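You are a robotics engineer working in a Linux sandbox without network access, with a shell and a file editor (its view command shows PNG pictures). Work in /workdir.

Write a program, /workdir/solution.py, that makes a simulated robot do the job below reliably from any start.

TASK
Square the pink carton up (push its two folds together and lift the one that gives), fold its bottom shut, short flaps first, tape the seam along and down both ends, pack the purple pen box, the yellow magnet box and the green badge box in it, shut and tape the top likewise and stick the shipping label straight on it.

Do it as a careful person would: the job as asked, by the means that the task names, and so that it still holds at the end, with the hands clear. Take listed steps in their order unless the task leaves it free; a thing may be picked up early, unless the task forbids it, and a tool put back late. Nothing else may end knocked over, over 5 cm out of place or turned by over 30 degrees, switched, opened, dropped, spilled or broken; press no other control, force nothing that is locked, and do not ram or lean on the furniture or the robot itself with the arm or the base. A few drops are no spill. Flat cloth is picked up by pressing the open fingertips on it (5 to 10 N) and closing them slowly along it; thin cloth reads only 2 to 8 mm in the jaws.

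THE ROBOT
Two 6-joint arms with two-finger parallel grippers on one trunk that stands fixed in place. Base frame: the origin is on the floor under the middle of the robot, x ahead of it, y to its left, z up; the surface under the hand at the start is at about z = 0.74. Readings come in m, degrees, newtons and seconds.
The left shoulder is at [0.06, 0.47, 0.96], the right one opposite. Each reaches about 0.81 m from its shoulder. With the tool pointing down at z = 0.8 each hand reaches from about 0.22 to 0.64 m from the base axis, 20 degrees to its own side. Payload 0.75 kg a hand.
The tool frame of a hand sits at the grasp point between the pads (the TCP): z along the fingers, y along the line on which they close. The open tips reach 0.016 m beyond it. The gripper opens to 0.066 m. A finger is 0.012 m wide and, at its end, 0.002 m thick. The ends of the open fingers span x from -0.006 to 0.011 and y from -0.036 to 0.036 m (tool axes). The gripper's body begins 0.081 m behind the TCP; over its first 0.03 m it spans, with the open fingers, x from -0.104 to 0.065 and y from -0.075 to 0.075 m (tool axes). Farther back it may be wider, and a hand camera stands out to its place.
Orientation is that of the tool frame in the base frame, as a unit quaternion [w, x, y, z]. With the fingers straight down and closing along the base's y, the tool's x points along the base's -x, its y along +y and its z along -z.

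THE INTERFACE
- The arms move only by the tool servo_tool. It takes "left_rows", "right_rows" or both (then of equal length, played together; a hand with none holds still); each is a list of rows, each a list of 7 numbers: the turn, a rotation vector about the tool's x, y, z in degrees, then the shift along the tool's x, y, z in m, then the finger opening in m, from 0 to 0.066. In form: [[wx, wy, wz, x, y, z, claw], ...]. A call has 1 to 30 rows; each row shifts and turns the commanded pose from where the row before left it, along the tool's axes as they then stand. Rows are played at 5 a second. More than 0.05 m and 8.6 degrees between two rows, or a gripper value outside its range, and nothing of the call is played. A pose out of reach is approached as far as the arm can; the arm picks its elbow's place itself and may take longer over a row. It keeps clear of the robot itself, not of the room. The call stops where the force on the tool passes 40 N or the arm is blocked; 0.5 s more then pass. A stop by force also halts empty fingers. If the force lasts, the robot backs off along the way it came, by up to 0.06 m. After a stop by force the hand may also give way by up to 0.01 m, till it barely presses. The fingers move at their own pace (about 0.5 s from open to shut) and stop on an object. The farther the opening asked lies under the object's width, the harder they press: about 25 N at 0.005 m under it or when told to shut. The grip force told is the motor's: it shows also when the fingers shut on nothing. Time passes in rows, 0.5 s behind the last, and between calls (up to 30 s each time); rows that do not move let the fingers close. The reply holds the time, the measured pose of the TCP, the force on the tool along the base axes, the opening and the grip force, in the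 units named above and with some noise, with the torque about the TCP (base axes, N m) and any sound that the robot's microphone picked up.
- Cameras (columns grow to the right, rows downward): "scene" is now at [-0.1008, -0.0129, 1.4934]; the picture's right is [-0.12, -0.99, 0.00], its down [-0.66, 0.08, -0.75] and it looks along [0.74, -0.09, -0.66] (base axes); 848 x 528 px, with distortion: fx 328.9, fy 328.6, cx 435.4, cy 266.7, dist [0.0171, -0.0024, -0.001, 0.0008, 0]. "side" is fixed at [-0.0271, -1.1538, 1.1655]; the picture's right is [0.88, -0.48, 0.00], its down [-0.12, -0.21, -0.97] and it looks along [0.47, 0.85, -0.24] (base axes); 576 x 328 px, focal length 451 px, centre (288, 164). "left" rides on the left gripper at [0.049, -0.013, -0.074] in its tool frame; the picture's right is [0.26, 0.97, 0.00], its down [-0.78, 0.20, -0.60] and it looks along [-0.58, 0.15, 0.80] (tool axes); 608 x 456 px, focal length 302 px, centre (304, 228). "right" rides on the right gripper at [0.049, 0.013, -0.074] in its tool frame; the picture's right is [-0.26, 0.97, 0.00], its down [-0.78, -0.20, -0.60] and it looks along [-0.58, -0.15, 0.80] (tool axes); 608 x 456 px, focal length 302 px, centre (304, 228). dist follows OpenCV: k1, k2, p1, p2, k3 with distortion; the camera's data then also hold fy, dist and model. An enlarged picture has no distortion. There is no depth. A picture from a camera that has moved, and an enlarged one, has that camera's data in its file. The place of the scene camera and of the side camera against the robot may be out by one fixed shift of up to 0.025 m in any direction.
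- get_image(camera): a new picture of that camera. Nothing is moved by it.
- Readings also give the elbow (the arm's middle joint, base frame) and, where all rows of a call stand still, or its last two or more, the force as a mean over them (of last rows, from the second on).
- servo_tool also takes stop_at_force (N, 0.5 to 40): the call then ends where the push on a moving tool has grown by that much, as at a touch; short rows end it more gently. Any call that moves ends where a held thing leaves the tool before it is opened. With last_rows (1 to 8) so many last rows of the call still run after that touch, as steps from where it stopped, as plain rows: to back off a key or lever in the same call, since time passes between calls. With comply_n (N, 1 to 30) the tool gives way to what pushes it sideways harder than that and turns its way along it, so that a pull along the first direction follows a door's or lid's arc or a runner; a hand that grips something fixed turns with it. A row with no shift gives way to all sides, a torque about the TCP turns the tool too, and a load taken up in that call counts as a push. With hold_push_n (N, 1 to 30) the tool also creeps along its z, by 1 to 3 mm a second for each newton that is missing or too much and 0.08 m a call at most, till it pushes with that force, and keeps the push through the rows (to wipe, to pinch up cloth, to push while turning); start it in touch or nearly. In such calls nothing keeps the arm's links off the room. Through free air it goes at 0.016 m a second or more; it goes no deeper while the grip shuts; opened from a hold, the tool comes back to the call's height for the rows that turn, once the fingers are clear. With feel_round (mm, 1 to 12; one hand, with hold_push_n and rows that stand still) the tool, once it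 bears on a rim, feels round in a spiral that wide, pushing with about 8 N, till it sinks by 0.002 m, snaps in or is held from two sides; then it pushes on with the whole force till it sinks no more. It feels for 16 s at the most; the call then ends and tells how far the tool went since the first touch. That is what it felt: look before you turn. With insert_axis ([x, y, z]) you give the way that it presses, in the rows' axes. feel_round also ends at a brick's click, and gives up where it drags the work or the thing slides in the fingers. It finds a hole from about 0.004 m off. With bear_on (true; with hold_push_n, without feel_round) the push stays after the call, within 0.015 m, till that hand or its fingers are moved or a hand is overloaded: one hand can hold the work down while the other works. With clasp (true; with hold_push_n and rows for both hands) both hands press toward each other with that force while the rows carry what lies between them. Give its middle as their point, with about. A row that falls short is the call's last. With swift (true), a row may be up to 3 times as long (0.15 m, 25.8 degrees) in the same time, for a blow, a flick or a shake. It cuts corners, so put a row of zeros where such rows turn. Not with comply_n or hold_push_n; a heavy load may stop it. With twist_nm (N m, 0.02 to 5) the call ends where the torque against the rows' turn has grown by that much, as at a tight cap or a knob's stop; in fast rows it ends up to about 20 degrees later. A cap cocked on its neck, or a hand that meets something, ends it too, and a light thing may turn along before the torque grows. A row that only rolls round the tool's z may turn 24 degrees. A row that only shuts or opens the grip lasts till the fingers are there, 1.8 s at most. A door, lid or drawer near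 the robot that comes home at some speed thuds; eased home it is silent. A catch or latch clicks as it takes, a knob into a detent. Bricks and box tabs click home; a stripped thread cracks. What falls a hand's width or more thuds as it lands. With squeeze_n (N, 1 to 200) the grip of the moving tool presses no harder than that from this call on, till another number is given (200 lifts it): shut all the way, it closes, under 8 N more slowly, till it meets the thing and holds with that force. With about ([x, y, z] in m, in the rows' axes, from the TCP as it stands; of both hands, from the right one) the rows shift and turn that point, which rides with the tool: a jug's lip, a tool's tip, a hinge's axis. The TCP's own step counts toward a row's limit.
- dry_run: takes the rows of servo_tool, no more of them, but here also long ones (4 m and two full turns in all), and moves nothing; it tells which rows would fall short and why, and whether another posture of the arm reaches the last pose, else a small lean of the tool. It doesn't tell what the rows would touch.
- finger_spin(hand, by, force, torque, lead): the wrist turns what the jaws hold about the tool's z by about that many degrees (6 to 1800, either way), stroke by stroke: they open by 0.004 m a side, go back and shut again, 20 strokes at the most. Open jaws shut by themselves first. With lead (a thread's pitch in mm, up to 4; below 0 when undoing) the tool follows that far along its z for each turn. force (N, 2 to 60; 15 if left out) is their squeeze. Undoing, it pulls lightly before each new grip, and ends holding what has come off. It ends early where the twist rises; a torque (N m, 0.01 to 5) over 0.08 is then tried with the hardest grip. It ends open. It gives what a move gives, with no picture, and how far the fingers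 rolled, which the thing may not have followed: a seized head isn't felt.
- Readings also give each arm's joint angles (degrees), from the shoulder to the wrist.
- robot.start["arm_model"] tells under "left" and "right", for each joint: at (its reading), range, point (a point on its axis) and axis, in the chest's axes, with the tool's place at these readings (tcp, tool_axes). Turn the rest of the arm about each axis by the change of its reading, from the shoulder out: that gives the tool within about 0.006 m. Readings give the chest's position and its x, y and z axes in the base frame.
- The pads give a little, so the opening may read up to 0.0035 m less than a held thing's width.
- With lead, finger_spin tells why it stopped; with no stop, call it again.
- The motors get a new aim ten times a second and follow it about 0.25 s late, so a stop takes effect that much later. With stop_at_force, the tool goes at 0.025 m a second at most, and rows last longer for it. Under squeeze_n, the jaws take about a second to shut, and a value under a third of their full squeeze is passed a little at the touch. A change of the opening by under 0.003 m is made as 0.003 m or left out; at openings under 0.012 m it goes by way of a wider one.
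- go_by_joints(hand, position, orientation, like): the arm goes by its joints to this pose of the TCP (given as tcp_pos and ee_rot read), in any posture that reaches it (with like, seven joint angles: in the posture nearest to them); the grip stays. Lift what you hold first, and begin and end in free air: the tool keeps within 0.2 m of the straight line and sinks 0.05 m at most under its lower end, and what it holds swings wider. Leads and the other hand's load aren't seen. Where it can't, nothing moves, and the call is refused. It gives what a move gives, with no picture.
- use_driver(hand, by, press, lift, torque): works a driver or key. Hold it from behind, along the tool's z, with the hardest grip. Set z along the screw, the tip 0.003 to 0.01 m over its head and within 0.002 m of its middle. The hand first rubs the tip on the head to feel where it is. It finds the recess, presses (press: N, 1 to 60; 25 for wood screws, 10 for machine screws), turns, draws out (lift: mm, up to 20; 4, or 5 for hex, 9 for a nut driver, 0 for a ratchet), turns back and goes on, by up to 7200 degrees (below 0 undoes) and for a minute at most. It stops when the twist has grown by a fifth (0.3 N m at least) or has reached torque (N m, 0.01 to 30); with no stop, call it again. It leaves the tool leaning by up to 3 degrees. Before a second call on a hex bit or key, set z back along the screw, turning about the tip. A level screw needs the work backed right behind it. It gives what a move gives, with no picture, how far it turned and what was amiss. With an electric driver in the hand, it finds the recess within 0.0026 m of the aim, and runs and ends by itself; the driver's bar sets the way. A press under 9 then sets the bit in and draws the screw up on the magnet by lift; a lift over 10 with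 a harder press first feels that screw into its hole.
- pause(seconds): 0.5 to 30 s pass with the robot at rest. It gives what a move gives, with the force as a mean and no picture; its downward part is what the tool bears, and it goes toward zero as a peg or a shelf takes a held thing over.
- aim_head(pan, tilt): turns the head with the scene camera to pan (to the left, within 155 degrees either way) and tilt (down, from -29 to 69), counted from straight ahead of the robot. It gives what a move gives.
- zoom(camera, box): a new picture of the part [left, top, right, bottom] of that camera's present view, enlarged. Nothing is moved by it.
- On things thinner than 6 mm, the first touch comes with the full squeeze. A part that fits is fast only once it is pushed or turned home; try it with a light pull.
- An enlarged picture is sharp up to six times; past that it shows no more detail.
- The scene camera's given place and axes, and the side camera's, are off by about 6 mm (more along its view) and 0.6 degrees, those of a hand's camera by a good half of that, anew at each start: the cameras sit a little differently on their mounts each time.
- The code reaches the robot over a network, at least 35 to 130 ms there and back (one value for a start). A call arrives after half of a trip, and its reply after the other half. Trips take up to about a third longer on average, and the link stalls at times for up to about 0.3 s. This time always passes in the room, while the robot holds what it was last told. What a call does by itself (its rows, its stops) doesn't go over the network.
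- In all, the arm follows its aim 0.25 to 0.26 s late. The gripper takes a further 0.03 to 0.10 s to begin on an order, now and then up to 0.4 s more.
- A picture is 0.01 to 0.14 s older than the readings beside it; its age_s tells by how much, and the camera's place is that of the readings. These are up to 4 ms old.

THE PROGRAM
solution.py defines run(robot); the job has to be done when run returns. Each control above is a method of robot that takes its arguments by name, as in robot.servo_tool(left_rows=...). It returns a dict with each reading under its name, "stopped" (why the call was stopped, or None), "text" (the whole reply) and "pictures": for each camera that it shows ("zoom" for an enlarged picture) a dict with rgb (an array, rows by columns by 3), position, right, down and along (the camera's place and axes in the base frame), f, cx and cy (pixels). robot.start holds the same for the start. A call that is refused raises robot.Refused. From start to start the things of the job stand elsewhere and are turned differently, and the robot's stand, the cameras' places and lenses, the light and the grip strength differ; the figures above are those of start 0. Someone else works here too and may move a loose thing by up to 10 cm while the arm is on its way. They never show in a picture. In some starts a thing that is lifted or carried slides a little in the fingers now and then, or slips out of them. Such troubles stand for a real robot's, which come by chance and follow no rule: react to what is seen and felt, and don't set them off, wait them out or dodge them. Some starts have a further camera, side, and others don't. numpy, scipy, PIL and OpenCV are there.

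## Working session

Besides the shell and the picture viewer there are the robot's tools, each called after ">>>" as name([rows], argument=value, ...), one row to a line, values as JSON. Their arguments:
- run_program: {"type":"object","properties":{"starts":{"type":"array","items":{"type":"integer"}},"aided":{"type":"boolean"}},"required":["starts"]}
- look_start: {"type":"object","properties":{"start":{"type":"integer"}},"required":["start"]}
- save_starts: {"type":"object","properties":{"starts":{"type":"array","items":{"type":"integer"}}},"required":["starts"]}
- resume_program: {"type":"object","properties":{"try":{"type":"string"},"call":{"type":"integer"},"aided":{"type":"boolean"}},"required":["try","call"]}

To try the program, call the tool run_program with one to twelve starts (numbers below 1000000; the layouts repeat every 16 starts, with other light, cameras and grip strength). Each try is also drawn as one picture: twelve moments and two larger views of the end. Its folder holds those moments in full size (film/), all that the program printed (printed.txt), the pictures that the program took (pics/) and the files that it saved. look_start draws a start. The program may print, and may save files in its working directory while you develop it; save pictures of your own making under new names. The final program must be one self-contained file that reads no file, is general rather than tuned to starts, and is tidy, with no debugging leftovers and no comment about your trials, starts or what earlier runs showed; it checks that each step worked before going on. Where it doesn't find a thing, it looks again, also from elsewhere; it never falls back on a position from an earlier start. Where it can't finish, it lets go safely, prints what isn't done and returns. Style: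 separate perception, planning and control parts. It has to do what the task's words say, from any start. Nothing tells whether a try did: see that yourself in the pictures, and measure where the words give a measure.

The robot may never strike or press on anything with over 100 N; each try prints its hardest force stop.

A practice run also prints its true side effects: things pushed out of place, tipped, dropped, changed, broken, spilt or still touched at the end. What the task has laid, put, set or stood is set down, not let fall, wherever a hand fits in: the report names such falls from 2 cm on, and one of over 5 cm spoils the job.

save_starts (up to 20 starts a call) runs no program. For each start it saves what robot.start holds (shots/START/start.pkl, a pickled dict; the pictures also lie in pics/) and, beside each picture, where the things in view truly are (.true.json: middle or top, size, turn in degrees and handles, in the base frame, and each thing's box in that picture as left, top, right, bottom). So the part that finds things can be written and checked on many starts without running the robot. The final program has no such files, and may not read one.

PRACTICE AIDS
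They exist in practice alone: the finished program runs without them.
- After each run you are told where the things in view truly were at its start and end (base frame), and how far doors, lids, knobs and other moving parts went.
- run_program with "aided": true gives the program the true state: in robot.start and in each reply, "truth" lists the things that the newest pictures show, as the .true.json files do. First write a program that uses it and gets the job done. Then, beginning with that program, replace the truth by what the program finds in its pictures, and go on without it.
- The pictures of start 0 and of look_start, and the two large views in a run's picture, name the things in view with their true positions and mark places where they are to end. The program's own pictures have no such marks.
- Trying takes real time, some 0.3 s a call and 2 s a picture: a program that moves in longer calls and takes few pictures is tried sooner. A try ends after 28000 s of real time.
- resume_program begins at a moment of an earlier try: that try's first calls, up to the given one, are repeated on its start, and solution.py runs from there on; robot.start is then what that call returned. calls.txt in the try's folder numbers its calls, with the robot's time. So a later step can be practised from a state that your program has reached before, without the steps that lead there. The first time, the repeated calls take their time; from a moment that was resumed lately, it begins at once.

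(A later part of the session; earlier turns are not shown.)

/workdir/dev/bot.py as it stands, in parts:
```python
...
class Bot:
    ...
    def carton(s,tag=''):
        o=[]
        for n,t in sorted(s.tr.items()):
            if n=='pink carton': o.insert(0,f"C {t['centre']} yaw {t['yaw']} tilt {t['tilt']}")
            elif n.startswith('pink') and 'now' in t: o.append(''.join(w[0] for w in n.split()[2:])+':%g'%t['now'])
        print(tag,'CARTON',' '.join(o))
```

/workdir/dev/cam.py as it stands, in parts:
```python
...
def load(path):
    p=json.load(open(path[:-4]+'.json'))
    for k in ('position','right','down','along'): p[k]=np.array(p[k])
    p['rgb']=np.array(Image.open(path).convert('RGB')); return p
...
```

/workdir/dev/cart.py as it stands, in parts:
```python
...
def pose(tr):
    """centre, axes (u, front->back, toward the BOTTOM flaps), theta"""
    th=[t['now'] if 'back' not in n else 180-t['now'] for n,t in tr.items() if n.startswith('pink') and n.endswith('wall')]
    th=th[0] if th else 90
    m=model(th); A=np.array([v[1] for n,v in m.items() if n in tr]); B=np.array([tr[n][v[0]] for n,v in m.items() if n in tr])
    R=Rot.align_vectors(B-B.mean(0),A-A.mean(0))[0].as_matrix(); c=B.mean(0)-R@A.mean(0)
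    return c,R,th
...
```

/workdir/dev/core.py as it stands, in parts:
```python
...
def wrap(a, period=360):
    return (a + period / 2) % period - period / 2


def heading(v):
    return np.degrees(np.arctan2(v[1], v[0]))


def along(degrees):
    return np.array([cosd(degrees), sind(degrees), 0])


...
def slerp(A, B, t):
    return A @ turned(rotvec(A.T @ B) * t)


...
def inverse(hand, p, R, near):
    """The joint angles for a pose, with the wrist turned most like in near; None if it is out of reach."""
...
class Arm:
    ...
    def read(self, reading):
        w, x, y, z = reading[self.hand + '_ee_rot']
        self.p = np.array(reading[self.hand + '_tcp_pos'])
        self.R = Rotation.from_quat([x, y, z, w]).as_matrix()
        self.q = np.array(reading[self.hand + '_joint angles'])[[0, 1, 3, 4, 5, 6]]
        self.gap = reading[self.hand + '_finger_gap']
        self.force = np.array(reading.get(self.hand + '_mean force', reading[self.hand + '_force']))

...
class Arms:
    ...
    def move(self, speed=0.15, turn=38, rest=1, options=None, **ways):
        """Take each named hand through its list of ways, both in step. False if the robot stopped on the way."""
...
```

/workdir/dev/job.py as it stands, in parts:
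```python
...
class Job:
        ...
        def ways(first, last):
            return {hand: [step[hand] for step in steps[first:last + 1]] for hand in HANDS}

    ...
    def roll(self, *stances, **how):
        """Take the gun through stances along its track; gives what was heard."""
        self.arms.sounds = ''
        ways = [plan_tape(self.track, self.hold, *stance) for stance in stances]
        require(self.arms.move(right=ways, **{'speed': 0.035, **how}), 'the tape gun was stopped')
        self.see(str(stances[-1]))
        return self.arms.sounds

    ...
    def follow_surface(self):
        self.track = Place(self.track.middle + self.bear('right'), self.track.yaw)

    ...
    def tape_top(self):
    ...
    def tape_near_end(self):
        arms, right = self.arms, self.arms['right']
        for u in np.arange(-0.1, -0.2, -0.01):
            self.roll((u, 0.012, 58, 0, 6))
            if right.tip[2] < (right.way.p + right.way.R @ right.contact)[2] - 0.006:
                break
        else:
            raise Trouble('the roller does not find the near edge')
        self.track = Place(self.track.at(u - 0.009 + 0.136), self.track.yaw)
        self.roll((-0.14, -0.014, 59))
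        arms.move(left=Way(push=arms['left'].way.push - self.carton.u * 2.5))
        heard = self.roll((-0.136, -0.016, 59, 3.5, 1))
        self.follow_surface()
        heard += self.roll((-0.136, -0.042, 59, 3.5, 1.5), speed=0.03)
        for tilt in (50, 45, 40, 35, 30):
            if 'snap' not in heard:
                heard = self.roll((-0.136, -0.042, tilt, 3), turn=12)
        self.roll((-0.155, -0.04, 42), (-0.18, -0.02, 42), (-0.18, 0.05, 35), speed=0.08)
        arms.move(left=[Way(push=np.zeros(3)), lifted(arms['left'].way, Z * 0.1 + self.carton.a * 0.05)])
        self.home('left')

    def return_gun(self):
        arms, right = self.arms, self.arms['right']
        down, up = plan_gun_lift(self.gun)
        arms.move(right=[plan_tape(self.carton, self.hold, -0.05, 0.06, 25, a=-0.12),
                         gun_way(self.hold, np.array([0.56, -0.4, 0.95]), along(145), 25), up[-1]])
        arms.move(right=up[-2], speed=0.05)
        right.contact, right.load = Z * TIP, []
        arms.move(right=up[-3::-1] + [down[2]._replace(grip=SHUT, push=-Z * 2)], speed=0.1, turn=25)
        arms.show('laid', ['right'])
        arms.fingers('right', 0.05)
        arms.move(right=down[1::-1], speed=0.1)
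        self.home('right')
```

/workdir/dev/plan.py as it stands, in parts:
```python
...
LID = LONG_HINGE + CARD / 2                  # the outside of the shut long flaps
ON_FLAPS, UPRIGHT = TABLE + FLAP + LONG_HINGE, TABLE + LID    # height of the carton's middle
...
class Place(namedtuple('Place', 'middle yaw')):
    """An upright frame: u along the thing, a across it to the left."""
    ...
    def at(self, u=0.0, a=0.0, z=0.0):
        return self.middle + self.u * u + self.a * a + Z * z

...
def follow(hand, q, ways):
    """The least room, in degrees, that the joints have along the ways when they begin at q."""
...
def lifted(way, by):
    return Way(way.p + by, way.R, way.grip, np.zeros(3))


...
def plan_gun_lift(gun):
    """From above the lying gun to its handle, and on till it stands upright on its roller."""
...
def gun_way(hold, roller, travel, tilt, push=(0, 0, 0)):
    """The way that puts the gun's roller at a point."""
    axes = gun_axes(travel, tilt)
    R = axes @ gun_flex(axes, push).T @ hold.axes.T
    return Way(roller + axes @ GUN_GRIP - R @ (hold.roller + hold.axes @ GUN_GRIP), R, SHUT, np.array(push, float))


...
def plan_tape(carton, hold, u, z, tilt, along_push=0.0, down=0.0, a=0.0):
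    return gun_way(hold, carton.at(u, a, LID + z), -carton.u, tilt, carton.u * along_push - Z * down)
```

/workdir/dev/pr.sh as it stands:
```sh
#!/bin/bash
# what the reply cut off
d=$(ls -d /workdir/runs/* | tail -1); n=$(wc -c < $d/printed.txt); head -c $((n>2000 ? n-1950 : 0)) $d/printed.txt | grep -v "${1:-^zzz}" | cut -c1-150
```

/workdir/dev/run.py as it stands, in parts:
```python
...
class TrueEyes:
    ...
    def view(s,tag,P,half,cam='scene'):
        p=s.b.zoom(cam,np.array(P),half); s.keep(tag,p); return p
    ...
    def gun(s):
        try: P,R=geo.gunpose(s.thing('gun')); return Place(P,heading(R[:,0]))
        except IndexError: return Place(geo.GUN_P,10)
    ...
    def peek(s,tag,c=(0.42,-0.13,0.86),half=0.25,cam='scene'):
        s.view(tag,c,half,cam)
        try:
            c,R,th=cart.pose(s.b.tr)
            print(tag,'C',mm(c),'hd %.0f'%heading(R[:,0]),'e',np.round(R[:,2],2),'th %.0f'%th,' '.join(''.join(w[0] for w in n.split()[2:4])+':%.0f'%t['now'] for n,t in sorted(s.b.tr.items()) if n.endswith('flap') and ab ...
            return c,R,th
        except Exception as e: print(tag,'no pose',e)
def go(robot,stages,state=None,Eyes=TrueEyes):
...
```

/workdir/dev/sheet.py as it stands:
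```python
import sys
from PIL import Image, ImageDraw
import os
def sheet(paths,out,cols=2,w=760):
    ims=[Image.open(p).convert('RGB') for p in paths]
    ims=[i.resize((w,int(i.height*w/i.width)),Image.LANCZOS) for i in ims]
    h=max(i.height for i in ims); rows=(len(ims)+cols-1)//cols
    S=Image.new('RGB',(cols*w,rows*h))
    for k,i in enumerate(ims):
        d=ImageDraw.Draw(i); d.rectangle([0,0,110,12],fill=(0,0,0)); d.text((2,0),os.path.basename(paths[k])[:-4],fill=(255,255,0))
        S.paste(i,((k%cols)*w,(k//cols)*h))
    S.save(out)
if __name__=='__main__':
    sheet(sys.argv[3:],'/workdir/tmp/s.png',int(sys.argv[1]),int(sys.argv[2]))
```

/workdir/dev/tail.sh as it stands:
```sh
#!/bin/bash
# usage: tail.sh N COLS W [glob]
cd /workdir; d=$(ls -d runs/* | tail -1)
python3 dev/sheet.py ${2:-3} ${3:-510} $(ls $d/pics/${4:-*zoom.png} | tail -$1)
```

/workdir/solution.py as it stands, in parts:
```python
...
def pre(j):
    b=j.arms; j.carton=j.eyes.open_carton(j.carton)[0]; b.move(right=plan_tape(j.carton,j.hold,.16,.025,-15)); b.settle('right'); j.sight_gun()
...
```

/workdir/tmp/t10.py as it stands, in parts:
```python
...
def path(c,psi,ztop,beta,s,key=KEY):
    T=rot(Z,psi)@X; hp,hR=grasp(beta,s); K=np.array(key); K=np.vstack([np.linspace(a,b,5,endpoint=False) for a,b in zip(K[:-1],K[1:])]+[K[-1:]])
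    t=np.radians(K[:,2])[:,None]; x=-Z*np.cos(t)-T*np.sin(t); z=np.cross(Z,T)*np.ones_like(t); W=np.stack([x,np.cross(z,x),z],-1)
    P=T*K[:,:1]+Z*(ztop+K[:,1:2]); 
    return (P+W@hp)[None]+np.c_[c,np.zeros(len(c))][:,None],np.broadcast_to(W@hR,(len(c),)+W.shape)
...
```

View /workdir/tmp/s.png

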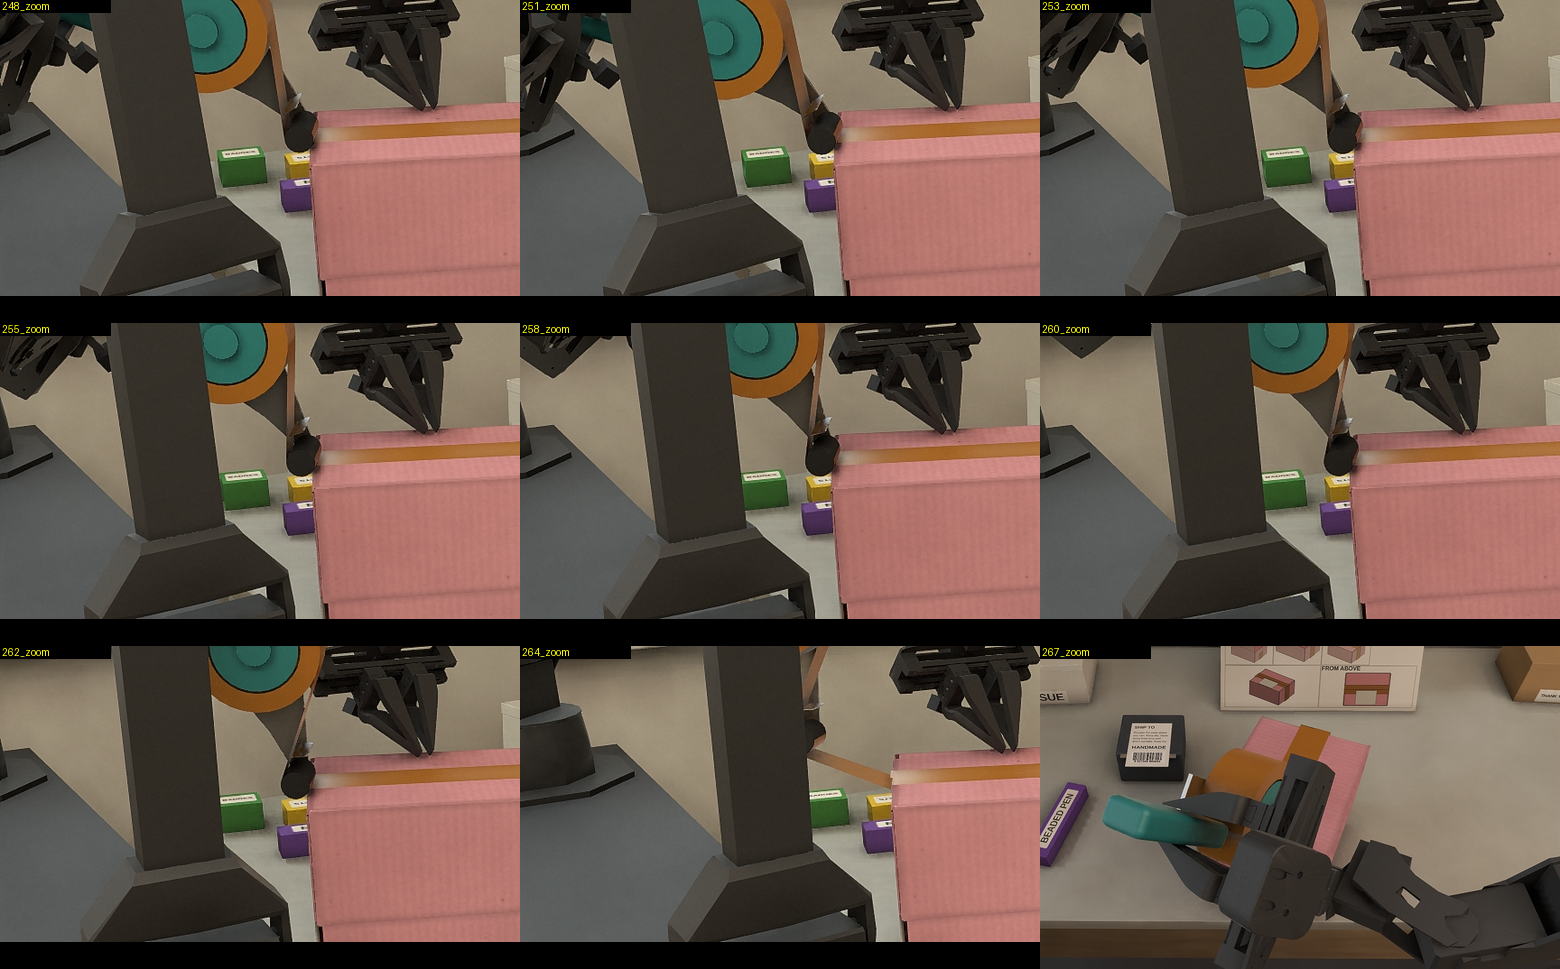

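```bash
cd /workdir; cat tmp/t24.py | head -30; cat > tmp/t27.py <<'F'
import sys; sys.path.insert(0,'/workdir/dev')
from plan import *
import pickle
np.set_printoptions(precision=3,suppress=True,linewidth=200)
d=pickle.load(open('/workdir/runs/075_start15/pre.pkl','rb')); hold=d['mem']['job']['hold']; gun=d['mem']['job']['gun']
def qs(q,ways):
    for a,b in zip(ways,ways[1:]):
        room=follow('right',q,[a,b])
        for t in np.linspace(0,1,20)[1:]:
            n=inverse('right',a.p+(b.p-a.p)*t,slerp(a.R,b.R,t),q)
            if n is not None: q=n
        print(np.round(b.p*1000).astype(int),np.round(q).astype(int),round(room))
for z in (ON_FLAPS,UPRIGHT):
    c=Place(np.array([.4,-.105,z]),-23); T=lambda *a,**k: plan_tape(c,hold,*a,**k)
    down,up=plan_gun_lift(gun); mid=gun_way(hold,np.array([0.56,-0.4,0.95]),along(145),25)
    q=inverse('right',down[2].p,down[2].R,np.array([-11,10,105,-170,-60,-10]))
    print(z); qs(q,[down[2],up[-2],up[-1],mid,T(.17,.04,0,a=-.1),T(.16,.025,-15),T(.136,-.024,-15,-3.5),T(.04,.012,25,0,6),T(-.09,.012,54,0,6),T(-.16,.012,56,0,6),T(-.17,-.03,57),T(-.165,-.052,57,3.5,1.5),T(-.165,-.052,35,3),T(-.21,-.02,42),T(-.21,.06,35),T(-.05,.06,25),T(.12,.06,15,a=-.08),mid,up[-1]])
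F
python3 tmp/t27.py
```

```text
import sys; sys.path.insert(0,'/workdir/dev')
from plan import *
def qs(h,ways,q=None):
    q=best_posture(h,ways)[0] if q is None else q; out=[]
    for w in ways:
        q2=inverse(h,w.p,w.R,q) if q is not None else None
        if q2 is None: out.append('None'); continue
        q=q2; out.append(' '.join('%d'%v for v in q))
    return ' | '.join(out)
if __name__=='__main__':
  for z in (ON_FLAPS,UPRIGHT):
    c=Place(np.array([0.41,-0.06,z]),-80); T=Place(np.array([0.41,-0.105,z]),-23)
    for h in HANDS:
        print(h,qs(h,plan_short_flap(c,h,148)))
        print(h,'pinch',qs(h,[plan_pinch(T,h,20),plan_pinch(c.toward(T,.5),h,20),plan_pinch(c,h,20),plan_pinch(c,h,48),lifted(plan_pinch(c,h,20),Z*.06)]))
0.8765
[ 506 -461  887] [-25  38 116 -81 -85 -34] 4
[ 520 -461  967] [-23  25 118 -75 -81 -20] 20
[ 527 -355 1149] [ -7   0 107 -87 -57  44] 24
[ 558 -261 1173] [  4  12  85 -95 -62  82] 35
[ 635 -185 1142] [ 11  33  59 -98 -57 105] 34
[ 613 -176 1092] [ 13  31  73 -90 -56  96] 34
[ 395  -83 1141] [ 40  -4 113 -65 -25  32] 21
[ 193    2 1091] [ 83  -3 124  43 -34 -89] 15
[ 124   32 1086] [  96    3  119   59  -43 -102] 33
[ 112   37 1041] [  98    9  121   54  -50 -102] 41
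[ 116   35 1019] [ 98  12 122  50 -53 -99] 41
[ 175   10 1065] [ 86   1 125  43 -38 -79] 34
[ 113   36 1085] [ 97   3 117  61 -42 -97] 35
[ 134   28 1177] [  94   -6  108   81  -32 -116] 28
[ 312  -48 1189] [ 56 -12 112 -64  -7  32] -17
[ 470 -202 1196] [ 15  -4 102 -93 -48  66] 8
[ 527 -355 1149] [ -7   0 107 -87 -57  44] 41
[ 520 -461  967] [-23  25 118 -75 -81 -20] 24
0.7935
[ 506 -461  887] [-25  38 116 -81 -85 -34] 4
[ 520 -461  967] [-23  25 118 -75 -81 -20] 20
[ 527 -355 1149] [ -7   0 107 -87 -57  44] 24
[ 558 -261 1090] [  4  16  96 -87 -62  65] 40
[ 635 -185 1059] [ 11  36  70 -89 -57  88] 34
[ 613 -176 1009] [ 13  36  80 -82 -57  82] 34
[ 395  -83 1058] [ 40   4 122 -42 -35   6] 31
[ 193    2 1008] [ 83   8 130  31 -48 -73] 30
[ 124   32 1003] [ 96  13 124  47 -52 -85] 39
[112  37 958] [ 98  22 123  45 -60 -88] 41
[116  35 936] [ 98  25 124  43 -63 -86] 41
[175  10 982] [ 86  13 130  33 -51 -65] 38
[ 113   36 1002] [ 97  13 123  49 -52 -79] 39
[ 134   28 1094] [ 94   0 119  59 -38 -90] 34
[ 312  -48 1106] [ 56  -6 123 -19 -21 -14] 16
[ 470 -202 1113] [ 15   0 113 -79 -50  45] 19
[ 527 -355 1149] [ -7   0 107 -87 -57  44] 41
[ 520 -461  967] [-23  25 118 -75 -81 -20] 24
```

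```bash
cd /workdir; python3 - <<'F'
s=open('/workdir/dev/job.py').read()
a=s.index("        self.roll((-0.14, -0.014, 59))"); b=s.index("        arms.move(left=[Way(push=np.zeros(3)), lifted(arms['left'].way, Z * 0.1")
s=s[:a]+'''        self.roll((-0.137, -0.032, 56))
        arms.move(left=Way(push=arms['left'].way.push - self.carton.u * 2.5))
        heard = self.roll((-0.136, -0.032, 56, 3.5, 1))
        self.follow_surface()
        heard += self.roll((-0.136, -0.05, 56, 3.5, 1.5), speed=0.03)
        for tilt in (48, 43, 38, 33, 28):
            if 'snap' not in heard:
                heard = self.roll((-0.136, -0.05, tilt, 3), turn=12)
        self.roll((-0.155, -0.045, 42), (-0.18, -0.02, 42), (-0.18, 0.05, 35), speed=0.08)
'''+s[b:]
s=s.replace('''        arms.move(right=[plan_tape(self.carton, self.hold, -0.05, 0.06, 25, a=-0.12),
                         gun_way(self.hold, np.array([0.56, -0.4, 0.95]), along(145), 25), up[-1]])
''','''        over = plan_tape(self.carton, self.hold, -0.05, 0.06, 25)
        arms.move(right=[over._replace(R=rot(self.carton.u, 16) @ over.R), plan_tape(self.carton, self.hold, 0.12, 0.06, 15, a=-0.08),
                         gun_way(self.hold, np.array([0.56, -0.4, 0.95]), along(145), 25), up[-1]])
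''')
s=s.replace("for u in np.arange(-0.1, -0.2, -0.01):","for u in np.arange(-0.1, -0.2, -0.01).round(3).tolist():").replace("self.roll((u, 0.012, 58, 0, 6))","self.roll((u, 0.012, 55, 0, 6))")
open('/workdir/dev/job.py','w').write(s)
F
cat > solution.py <<'F'
import sys; sys.path.insert(0,'/workdir/dev')
from run import *
def post(j): j.eyes.peek('done',j.carton.middle,.17); j.eyes.view('gun',[.5,-.5,.76],.2); print(j.eyes.gun())
def run(robot): go(robot,['tape_near_end','return_gun',post],'/workdir/runs/075_start15/tape_top.pkl')
F
```

```text
(no output)
```

>>> resume_program(try="075_start15", call=186, aided=true)

```text
start 15: the program ran to its end; ended at 396 s after 41 calls; force stops 0; side effects: none; picture: runs/076_start15/film.png
truly, at the start (base frame, m): pink carton middle [0.47, -0.105, 0.742], turned -90.0 degrees; purple pen box middle [0.453, 0.189, 0.755], turned 16.0 degrees; pink carton inside top [0.425, -0.105, 0.828], turned -90.0 degrees; yellow magnet box middle [0.379, 0.06, 0.756], turned 91.0 degrees; green badge box middle [0.477, 0.059, 0.758], turned 7.0 degrees; shipping label middle [0.6, 0.12, 0.815], turned -90.0 degrees; pink carton back bottom flap middle [0.376, -0.275, 0.752], turned to 0.0 degrees (shut 90.0, open 0.0); pink carton front bottom flap middle [0.376, -0.105, 0.742], turned to 0.0 degrees (shut 90.0, open 0.0); pink carton left bottom flap middle [0.38, -0.07, 0.749], turned to 0.0 degrees (shut 90.0, open 0.0); pink carton back wall middle [0.47, -0.275, 0.752], turned to 178.0 degrees (shut 90.0, open 0.0); pink carton right bottom flap middle [0.38, -0.31, 0.745], turned to -0.0 degrees (shut 90.0, open 0.0); pink carton left wall middle [0.47, -0.07, 0.749], turned to 2.0 degrees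 (shut 90.0, open 0.0); pink carton right wall middle [0.47, -0.31, 0.745], turned to 2.0 degrees (shut 90.0, open 0.0); pink carton back top flap middle [0.564, -0.275, 0.752], turned to 0.0 degrees (shut 90.0, open 0.0); pink carton front top flap middle [0.564, -0.105, 0.742], turned to 0.0 degrees (shut 90.0, open 0.0); pink carton left top flap middle [0.56, -0.07, 0.749], turned to 0.0 degrees (shut 90.0, open 0.0)
truly, at the end (base frame, m): pink carton middle [0.367, -0.187, 0.876], turned -24.0 degrees; purple pen box middle [0.463, 0.272, 0.755], turned -14.0 degrees; pink carton inside top [0.402, -0.108, 0.921], turned -24.0 degrees; yellow magnet box middle [0.462, 0.373, 0.756], turned 167.0 degrees; green badge box middle [0.382, 0.427, 0.758], turned -13.0 degrees; shipping label middle [0.6, 0.12, 0.815], turned -90.0 degrees; pink carton front bottom flap middle [0.384, -0.148, 0.927], turned to 90.2 degrees (shut 90.0, open 0.0); teal tape gun middle [0.506, -0.509, 0.769], turned 12.0 degrees; pink carton right bottom flap middle [0.473, -0.14, 0.92], turned to 94.0 degrees (shut 90.0, open 0.0); pink carton front top flap middle [0.367, -0.187, 0.783], turned to 0.9 degrees (shut 90.0, open 0.0); pink carton right wall middle [0.512, -0.156, 0.876], turned to 90.7 degrees (shut 90.0, open 0.0); pink carton left bottom flap middle [0.329, -0.075, 0.923], turned to 90.0 degrees (shut 90.0, open 0.0); pink carton back bottom flap middle [0.417, -0.067, 0.927], turned to 90.3 degrees (shut 90.0, open 0.0)
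truly, parts that move: pink carton back bottom flap turns from 90 (shut) to 0 (open) degrees: 0 at the start, 0 to 90.3 on the way, 90.3 at the end; pink carton front bottom flap turns from 90 (shut) to 0 (open) degrees: 0 at the start, 0 to 90.3 on the way, 90.2 at the end; pink carton left bottom flap turns from 90 (shut) to 0 (open) degrees: 0 at the start, 0 to 90.2 on the way, 90 at the end; pink carton back wall turns from 90 (shut) to 0 (open) degrees: 178 at the start, 89.3 to 178 on the way, 89.3 at the end; pink carton right bottom flap turns from 90 (shut) to 0 (open) degrees: -0 at the start, -0 to 94.1 on the way, 94 at the end; pink carton left wall turns from 90 (shut) to 0 (open) degrees: 2 at the start, 2 to 90.8 on the way, 90.7 at the end; pink carton right wall turns from 90 (shut) to 0 (open) degrees: 2 at the start, 2 to 90.8 on the way, 90.7 at the end; pink carton back top flap turns from 90 (shut) to 0 (open) degrees: 0 at the start, 0 to 1.5 on the way, 1.5 at the end
(-0.1,0.012,55,0,6) true [-70  -7  11] model [-99   2  12] err [0 3 0] F [ 2 -4  2] tilt 56 roll 2 mv [-1  1] hd 0 gap 22
   NOTE ['heard: rip']
(-0.11,0.012,55,0,6) true [-82  -9  10] model [-110    2   12] err [0 2 1] F [ 2 -2  3] tilt 56 roll 2 mv [-1  1] hd 0 gap 22
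(-0.12,0.012,55,0,6) true [-91  -9  10] model [-119    2   12] err [1 2 1] F [ 2 -1  3] tilt 56 roll 2 mv [-1  1] hd 0 gap 22
   NOTE ['heard: rip']
(-0.13,0.012,55,0,6) true [-101  -10   10] model [-129    2   12] err [1 3 1] F [ 3 -3  2] tilt 57 roll 2 mv [-1  1] hd 0 gap 22
(-0.14,0.012,55,0,6) true [-109   -8   11] model [-140    2   12] err [0 3 1] F [ 3 -2  2] tilt 57 roll 2 mv [-1  1] hd 0 gap 22
(-0.15,0.012,55,0,6) true [-118   -7   11] model [-149    3   12] err [1 3 1] F [ 3 -2  2] tilt 57 roll 2 mv [-1  1] hd 0 gap 22
(-0.16,0.012,55,0,6) true [-152  -13  -22] model [-168   -4   -4] err [ -8  -4 -14] F [ 2 -3 -4] tilt 49 roll 3 mv [-1  1] hd 0 gap 22
(-0.137,-0.032,56) true [-138   -7  -25] model [-174    4  -30] err [-5  5  2] F [ 1  1 -3] tilt 59 roll 1 mv [-1  1] hd 0 gap 22
   NOTE ['heard: rip']
(-0.136,-0.032,56,3.5, true [-137   -8  -26] model [-173    3  -30] err [-6  4  1] F [-5  0 -2] tilt 60 roll 1 mv [-1  1] hd 0 gap 22
   bear ('right',) -6
   bear ('right',) 2
   bear ('right',) 0
(-0.136,-0.05,56,3.5,1 true [-138   -8  -48] model [-170    2  -47] err [1 3 0] F [-4  0 -1] tilt 58 roll 2 mv [-1  1] hd 0 gap 23
(-0.136,-0.05,48,3) true [-137   -7  -48] model [-171    5  -48] err [0 6 0] F [-6  2 -6] tilt 51 roll 2 mv [-1  1] hd 0 gap 23
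(-0.136,-0.05,43,3) true [-136   -8  -48] model [-171    4  -48] err [0 5 1] F [-5  2 -5] tilt 47 roll 2 mv [-1  1] hd 0 gap 23
   NOTE ['heard: snap']
(-0.136,-0.05,38,3) true [-138   -8  -48] model [-171    3  -46] err [0 6 3] F [-4  3 -5] tilt 42 roll 3 mv [-1  2] hd 0 gap 23
(-0.18,0.05,35) true [-203   -8   33] model [-218    2   50] err [-1  4 -1] F [ 0  0 -6] tilt 34 roll 3 mv [-1  2] hd 0 gap 23
MARK tape_near_end call 219 t 374.1
laid     R [ 443 -542  763] err [ 3  2 -2] dq [ 0.7  0.7 -0.6 -0.8  0.2 -0. ] F [3 0 1] gap 22 q [ -14   31  107 -172  -47  -31]
MARK return_gun call 225 t 396.1
done C [ 401 -107  876] hd -24 e [0. 0. 1.] th 91 bb:90 fb:90 lb:90 rb:94
Place(middle=array([ 0.655, -0.529,  0.769]), yaw=np.float64(12.0))
MARK post call 227 t 396.1
```

```bash
cd /workdir; dev/pr.sh; dev/tail.sh 6 3 520
```

```text
(-0.1,0.012,55,0,6) true [-70  -7  11] model [-99   2  12] err [0 3 0] F [ 2 -4  2] tilt 56 roll 2 mv [-1  1] hd 0 gap 22
   NOTE ['heard: rip']
(-0.11,0.012,55,0,6) true [-82  -9  10] model [-110    2   12] err [0 2 1] F [ 2 -2  3] tilt 56 roll 2 mv [-1  1] hd 0 gap 22
(-0.12,0.012,55,0,6) true [-91  -9  10] model [-119    2   12] err [1 2 1] F [ 2 -1  3] tilt 56 roll 2 mv
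```

View /workdir/tmp/s.png

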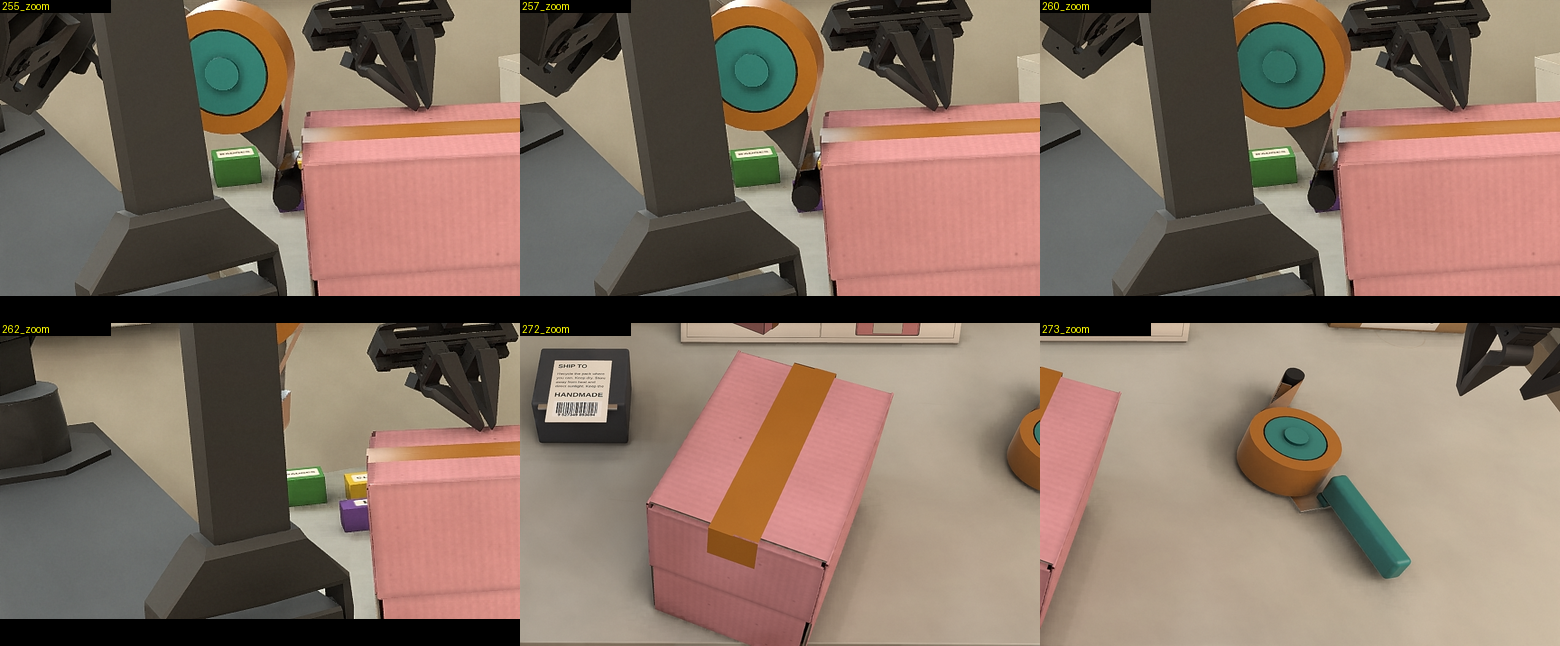

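```bash
cd /workdir; cat dev/cam.py; cat > tmp/leg.py <<'F'
import sys; sys.path.insert(0,'/workdir/dev')
import pickle,glob,cv2,cart
from plan import *
def ortho(pic,o,ex,ey,w,h,s=3000):
    xs,ys=np.meshgrid(np.arange(int(w*s))/s,np.arange(int(h*s))/s); P=o+xs[...,None]*ex+ys[...,None]*ey-np.array(pic['position'])
    d=P@np.array(pic['along']); return cv2.remap(np.ascontiguousarray(pic['rgb']),(pic['cx']+pic['f']*(P@np.array(pic['right']))/d).astype('f4'),(pic['cy']+pic['f']*(P@np.array(pic['down']))/d).astype('f4'),cv2.INTER_LINEAR)
out=[]
for f in sys.argv[1:]:
    d=pickle.load(open(f,'rb')); c,R,th=cart.pose(d['truth']); C=Place(c,-23+wrap(heading(R[:,0])+23,180))
    im=ortho(d['pic'],C.at(-.124,.11,LID+.03),-C.a,-Z,.22,.16)
    for k in range(0,16): cv2.line(im,(0,k*30),(20 if k%5 else 60,k*30),(255,255,255),1)
    out.append(im)
cv2.imwrite('/workdir/tmp/s.png',np.hstack(out)[...,::-1])
F
python3 tmp/leg.py runs/076_start15/v*_done.pkl runs/074_start15/v*_done.pkl
```

```text
import json, numpy as np, cv2
from PIL import Image
def load(path):
    p=json.load(open(path[:-4]+'.json'))
    for k in ('position','right','down','along'): p[k]=np.array(p[k])
    p['rgb']=np.array(Image.open(path).convert('RGB')); return p
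def ray(p,u,v):
    x,y=(u-p['cx'])/p['f'],(v-p['cy'])/p.get('fy',p['f'])
    if 'dist' in p:
        x,y=cv2.undistortPoints(np.array([[[x,y]]],float),np.eye(3),np.array(p['dist'],float))[0,0]
    return p['right']*x+p['down']*y+p['along']
def onz(p,u,v,z):
    d=ray(p,u,v); return p['position']+d*(z-p['position'][2])/d[2]
def proj(p,P):
    d=np.atleast_2d(P)-p['position']; c=np.stack([d@p['right'],d@p['down'],d@p['along']],1)
    K=np.array([[p['f'],0,p['cx']],[0,p.get('fy',p['f']),p['cy']],[0,0,1]])
    return cv2.projectPoints(c,np.zeros(3),np.zeros(3),K,np.array(p.get('dist',[0]*5),float))[0][:,0]
def ortho(p,z,x0,x1,y0,y1,res=0.0005):
    xs=np.arange(x1,x0,-res); ys=np.arange(y1,y0,-res)
    XX,YY=np.meshgrid(xs,ys,indexing='ij'); P=np.stack([XX,YY,np.full_like(XX,z)],-1).reshape(-1,3)
    uv=proj(p,P).reshape(len(xs),len(ys),2).astype(np.float32)
    im=cv2.remap(p['rgb'],uv[...,0],uv[...,1],cv2.INTER_LINEAR)
    return im
def grid(im,x0,x1,y0,y1,res,step=0.02):
    im=im.copy()
    for x in np.arange(np.ceil(x0/step)*step,x1,step):
        r=int((x1-x)/res); o=im.copy(); cv2.line(o,(0,r),(im.shape[1],r),(0,0,255),1); im=cv2.addWeighted(im,.7,o,.3,0); cv2.putText(im,'%.2f'%x,(0,r),0,0.35,(255,0,0))
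    for y in np.arange(np.ceil(y0/step)*step,y1,step):
        c=int((y1-y)/res); o=im.copy(); cv2.line(o,(c,0),(c,im.shape[0]),(0,0,255),1); im=cv2.addWeighted(im,.7,o,.3,0); cv2.putText(im,'%.2f'%y,(c-15,10),0,0.35,(255,0,0))
    return im
```

View /workdir/tmp/s.png

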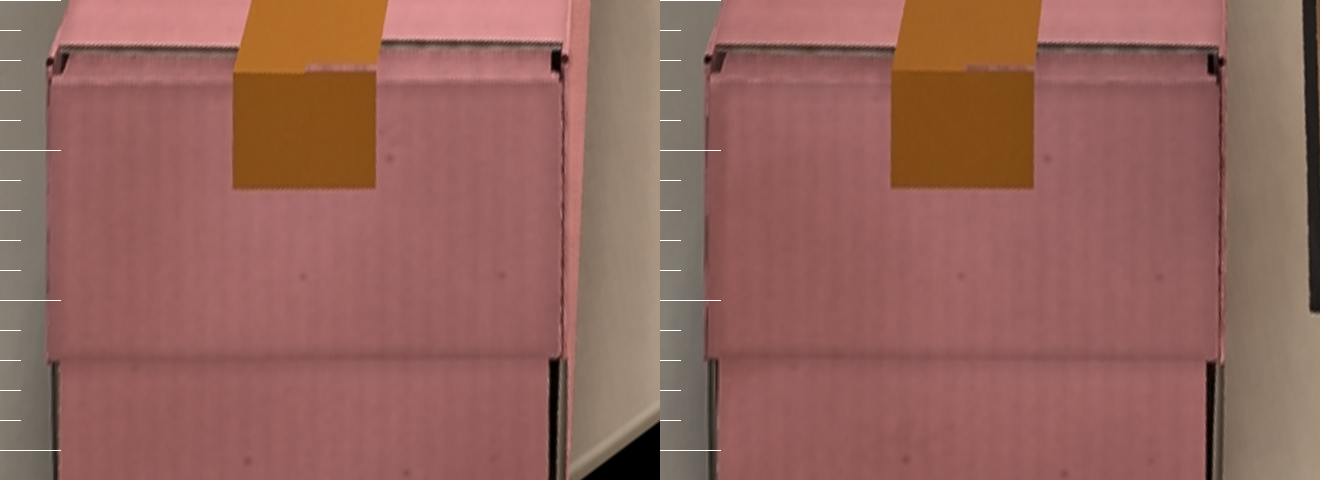

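```bash
cd /workdir; cat runs/076_start15/calls.txt | sed -n '195,212p' | cut -c1-80; cat > solution.py <<'F'
import sys; sys.path.insert(0,'/workdir/dev')
from run import *
def deep(j):
    b=j.arms
    for u in (-.13,-.15,-.16): j.roll((u,.012,55,0,6))
    j.track=Place(j.track.at(-.033),j.track.yaw)
    j.roll((-.137,-.032,56)); b.move(left=Way(push=b['left'].way.push-j.carton.u*2.5))
    j.roll((-.136,-.032,58,3.5,1))
    for z in (-.045,-.058,-.07): j.roll((-.136,z,60,4,1.5),speed=.03)
    j.roll((-.16,-.06,55),(-.18,-.02,50),(-.18,.03,35),speed=.08)
    j.roll((-.2,.07,25,0,0,-.03))
def post(j): j.eyes.peek('done',j.carton.at(-.1),.12,'side')
def run(robot): go(robot,[deep,post],'/workdir/runs/075_start15/tape_top.pkl')
F
```

```text
195 350.1 s servo_tool
196 350.2 s zoom
197 351.4 s servo_tool
198 351.5 s zoom
199 352.8 s servo_tool
200 352.9 s zoom
201 355.1 s servo_tool
202 355.2 s zoom
203 356.4 s servo_tool
204 357.6 s servo_tool
205 357.7 s zoom
206 358.7 s servo_tool
207 359.7 s servo_tool
208 361.1 s servo_tool
209 361.2 s zoom
210 363.0 s servo_tool
211 363.1 s zoom
212 364.5 s servo_tool
```

>>> resume_program(try="075_start15", call=186, aided=true)

```text
start 15: the program ran to its end; ended at 365 s after 22 calls; force stops 0; side effects: order carton back bottom is still touched; order gun is still touched; picture: runs/077_start15/film.png
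truly, at the start (base frame, m): pink carton middle [0.47, -0.105, 0.742], turned -90.0 degrees; purple pen box middle [0.453, 0.189, 0.755], turned 16.0 degrees; pink carton inside top [0.425, -0.105, 0.828], turned -90.0 degrees; yellow magnet box middle [0.379, 0.06, 0.756], turned 91.0 degrees; green badge box middle [0.477, 0.059, 0.758], turned 7.0 degrees; shipping label middle [0.6, 0.12, 0.815], turned -90.0 degrees; pink carton back bottom flap middle [0.376, -0.275, 0.752], turned to 0.0 degrees (shut 90.0, open 0.0); pink carton front bottom flap middle [0.376, -0.105, 0.742], turned to 0.0 degrees (shut 90.0, open 0.0); pink carton left bottom flap middle [0.38, -0.07, 0.749], turned to 0.0 degrees (shut 90.0, open 0.0); pink carton back wall middle [0.47, -0.275, 0.752], turned to 178.0 degrees (shut 90.0, open 0.0); pink carton right bottom flap middle [0.38, -0.31, 0.745], turned to -0.0 degrees (shut 90.0, open 0.0); pink carton left wall middle [0.47, -0.07, 0.749], turned to 2.0 degrees (shut 90.0, open 0.0); pink carton right wall middle [0.47, -0.31, 0.745], turned to 2.0 degrees (shut 90.0, open 0.0); pink carton back top flap middle [0.564, -0.275, 0.752], turned to 0.0 degrees (shut 90.0, open 0.0); pink carton front top flap middle [0.564, -0.105, 0.742], turned to 0.0 degrees (shut 90.0, open 0.0); pink carton left top flap middle [0.56, -0.07, 0.749], turned to 0.0 degrees (shut 90.0, open 0.0)
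truly, at the end (base frame, m): pink carton middle [0.366, -0.188, 0.876], turned -24.0 degrees; purple pen box middle [0.463, 0.272, 0.755], turned -14.0 degrees; pink carton inside top [0.401, -0.109, 0.921], turned -24.0 degrees; yellow magnet box middle [0.462, 0.373, 0.756], turned 167.0 degrees; green badge box middle [0.382, 0.427, 0.758], turned -13.0 degrees; shipping label middle [0.6, 0.12, 0.815], turned -90.0 degrees; pink carton back bottom flap middle [0.417, -0.068, 0.927], turned to 90.3 degrees (shut 90.0, open 0.0); pink carton back wall middle [0.434, -0.028, 0.876], turned to 89.3 degrees (shut 90.0, open 0.0); pink carton left bottom flap middle [0.329, -0.076, 0.923], turned to 90.0 degrees (shut 90.0, open 0.0); teal tape gun middle [0.171, -0.04, 1.129], turned -38.0 degrees; pink carton front bottom flap middle [0.384, -0.149, 0.927], turned to 90.2 degrees (shut 90.0, open 0.0); pink carton left wall middle [0.289, -0.059, 0.876], turned to 90.7 degrees (shut 90.0, open 0.0); pink carton back top flap middle [0.434, -0.029, 0.783], turned to 0.7 degrees (shut 90.0, open 0.0); pink carton left top flap middle [0.289, -0.059, 0.787], turned to -0.0 degrees (shut 90.0, open 0.0); pink carton right top flap middle [0.512, -0.157, 0.787], turned to -0.0 degrees (shut 90.0, open 0.0); pink carton front top flap middle [0.367, -0.187, 0.783], turned to 1.6 degrees (shut 90.0, open 0.0)
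truly, parts that move: pink carton back bottom flap turns from 90 (shut) to 0 (open) degrees: 0 at the start, 0 to 90.3 on the way, 90.3 at the end; pink carton front bottom flap turns from 90 (shut) to 0 (open) degrees: 0 at the start, 0 to 90.3 on the way, 90.2 at the end; pink carton left bottom flap turns from 90 (shut) to 0 (open) degrees: 0 at the start, 0 to 90.1 on the way, 90 at the end; pink carton back wall turns from 90 (shut) to 0 (open) degrees: 178 at the start, 89.3 to 178 on the way, 89.3 at the end; pink carton right bottom flap turns from 90 (shut) to 0 (open) degrees: -0 at the start, -0 to 94 on the way, 94 at the end; pink carton left wall turns from 90 (shut) to 0 (open) degrees: 2 at the start, 2 to 90.7 on the way, 90.7 at the end; pink carton right wall turns from 90 (shut) to 0 (open) degrees: 2 at the start, 2 to 90.7 on the way, 90.7 at the end; pink carton back top flap turns from 90 (shut) to 0 (open) degrees: 0 at the start, 0 to 0.7 on the way, 0.7 at the end
   NOTE ['heard: rip']
(-0.13,0.012,55,0,6) true [-100   -9    9] model [-129    2   12] err [1 2 1] F [ 2 -1  2] tilt 56 roll 2 mv [-1  1] hd 0 gap 22
(-0.15,0.012,55,0,6) true [-121   -9   10] model [-150    2   13] err [0 3 2] F [ 2 -2  3] tilt 56 roll 2 mv [-1  1] hd 0 gap 22
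(-0.16,0.012,55,0,6) true [-150  -12  -22] model [-169   -4   -7] err [ -9  -4 -17] F [ 2 -2 -4] tilt 50 roll 3 mv [-1  1] hd 0 gap 22
(-0.137,-0.032,56) true [-137   -5  -24] model [-175    4  -30] err [-6  5  2] F [ 0  0 -4] tilt 60 roll 1 mv [-1  1] hd 0 gap 22
   NOTE ['heard: rip']
(-0.136,-0.032,58,3.5, true [-137   -9  -30] model [-171    4  -32] err [-5  4 -1] F [-3  0 -2] tilt 60 roll 1 mv [-1  1] hd 0 gap 23
   NOTE ['heard: rip']
(-0.136,-0.045,60,4,1. true [-137  -16  -49] model [-165    3  -45] err [ 1  3 -2] F [-5  0 -2] tilt 60 roll 2 mv [-1  1] hd 0 gap 23
(-0.136,-0.058,60,4,1. true [-139  -19  -63] model [-165    2  -58] err [ 2  3 -2] F [-5  0 -2] tilt 60 roll 3 mv [-1  1] hd 0 gap 23
(-0.136,-0.07,60,4,1.5 true [-139  -22  -74] model [-165    2  -69] err [2 2 0] F [-5  1 -2] tilt 59 roll 3 mv [-1  1] hd 0 gap 23
   NOTE ['heard: snap']
(-0.18,0.03,35) true [-208  -17   11] model [-216    1   29] err [-4  2 -1] F [-1  0 -7] tilt 32 roll 5 mv [-1  1] hd 0 gap 23
(-0.2,0.07,25,0,0,-0.0 true [-232  -45   50] model [-235  -27   69] err [-3  4 -1] F [ 0  0 -6] tilt 22 roll 5 mv [-1  1] hd 0 gap 23
MARK deep call 207 t 364.4
done C [ 400 -108  876] hd -24 e [-0.  0.  1.] th 91 bb:90 fb:90 lb:90
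MARK post call 208 t 364.4
```

```bash
cd /workdir; cat > solution.py <<'F'
import sys; sys.path.insert(0,'/workdir/dev')
from run import *
import run as R_; R_.SEE=False
def post(j):
    b=j.arms; j.roll((-.15,.07,20,0,0,-.17)); j.eyes.peek('done',j.carton.middle,.17)
def run(robot): go(robot,[post],'/workdir/runs/077_start15/deep.pkl')
F
```

```text
(no output)
```

>>> resume_program(try="077_start15", call=207, aided=true)

```text
start 15: the program ran to its end; ended at 370 s after 2 calls; force stops 0; side effects: order carton back bottom is still touched; order gun is still touched; picture: runs/078_start15/film.png
truly, at the start (base frame, m): pink carton middle [0.47, -0.105, 0.742], turned -90.0 degrees; purple pen box middle [0.453, 0.189, 0.755], turned 16.0 degrees; pink carton inside top [0.425, -0.105, 0.828], turned -90.0 degrees; yellow magnet box middle [0.379, 0.06, 0.756], turned 91.0 degrees; green badge box middle [0.477, 0.059, 0.758], turned 7.0 degrees; shipping label middle [0.6, 0.12, 0.815], turned -90.0 degrees; pink carton back bottom flap middle [0.376, -0.275, 0.752], turned to 0.0 degrees (shut 90.0, open 0.0); pink carton front bottom flap middle [0.376, -0.105, 0.742], turned to 0.0 degrees (shut 90.0, open 0.0); pink carton left bottom flap middle [0.38, -0.07, 0.749], turned to 0.0 degrees (shut 90.0, open 0.0); pink carton back wall middle [0.47, -0.275, 0.752], turned to 178.0 degrees (shut 90.0, open 0.0); pink carton right bottom flap middle [0.38, -0.31, 0.745], turned to -0.0 degrees (shut 90.0, open 0.0); pink carton left wall middle [0.47, -0.07, 0.749], turned to 2.0 degrees (shut 90.0, open 0.0); pink carton right wall middle [0.47, -0.31, 0.745], turned to 2.0 degrees (shut 90.0, open 0.0); pink carton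 back top flap middle [0.564, -0.275, 0.752], turned to 0.0 degrees (shut 90.0, open 0.0); pink carton front top flap middle [0.564, -0.105, 0.742], turned to 0.0 degrees (shut 90.0, open 0.0); pink carton left top flap middle [0.56, -0.07, 0.749], turned to 0.0 degrees (shut 90.0, open 0.0)
truly, at the end (base frame, m): pink carton middle [0.366, -0.188, 0.876], turned -24.0 degrees; purple pen box middle [0.463, 0.272, 0.755], turned -14.0 degrees; pink carton inside top [0.401, -0.109, 0.921], turned -24.0 degrees; yellow magnet box middle [0.462, 0.373, 0.756], turned 167.0 degrees; green badge box middle [0.382, 0.427, 0.758], turned -13.0 degrees; shipping label middle [0.6, 0.12, 0.815], turned -90.0 degrees; pink carton back bottom flap middle [0.417, -0.068, 0.927], turned to 90.3 degrees (shut 90.0, open 0.0); pink carton back wall middle [0.434, -0.028, 0.876], turned to 89.3 degrees (shut 90.0, open 0.0); pink carton left bottom flap middle [0.329, -0.076, 0.923], turned to 90.0 degrees (shut 90.0, open 0.0); teal tape gun middle [0.172, -0.193, 1.133], turned -38.0 degrees; pink carton front bottom flap middle [0.384, -0.149, 0.927], turned to 90.2 degrees (shut 90.0, open 0.0); pink carton right bottom flap middle [0.472, -0.141, 0.92], turned to 94.0 degrees (shut 90.0, open 0.0); pink carton left wall middle [0.289, -0.059, 0.876], turned to 90.7 degrees (shut 90.0, open 0.0); pink carton back top flap middle [0.434, -0.029, 0.783], turned to 0.7 degrees (shut 90.0, open 0.0); pink carton right wall middle [0.512, -0.157, 0.876], turned to 90.7 degrees (shut 90.0, open 0.0); pink carton left top flap middle [0.289, -0.059, 0.787], turned to -0.0 degrees (shut 90.0, open 0.0)
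truly, parts that move: pink carton back bottom flap turns from 90 (shut) to 0 (open) degrees: 0 at the start, 0 to 90.3 on the way, 90.3 at the end; pink carton front bottom flap turns from 90 (shut) to 0 (open) degrees: 0 at the start, 0 to 90.3 on the way, 90.2 at the end; pink carton left bottom flap turns from 90 (shut) to 0 (open) degrees: 0 at the start, 0 to 90.1 on the way, 90 at the end; pink carton back wall turns from 90 (shut) to 0 (open) degrees: 178 at the start, 89.3 to 178 on the way, 89.3 at the end; pink carton right bottom flap turns from 90 (shut) to 0 (open) degrees: -0 at the start, -0 to 94 on the way, 94 at the end; pink carton left wall turns from 90 (shut) to 0 (open) degrees: 2 at the start, 2 to 90.7 on the way, 90.7 at the end; pink carton right wall turns from 90 (shut) to 0 (open) degrees: 2 at the start, 2 to 90.7 on the way, 90.7 at the end; pink carton back top flap turns from 90 (shut) to 0 (open) degrees: 0 at the start, 0 to 0.7 on the way, 0.7 at the end
done C [ 400 -108  876] hd -24 e [-0. -0.  1.] th 91 bb:90 fb:90 lb:90 rb:94
MARK post call 209 t 369.9
```

```bash
cd /workdir; python3 tmp/leg.py runs/076_start15/v*_done.pkl runs/078_start15/v*_done.pkl
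```

```text
(no output)
```

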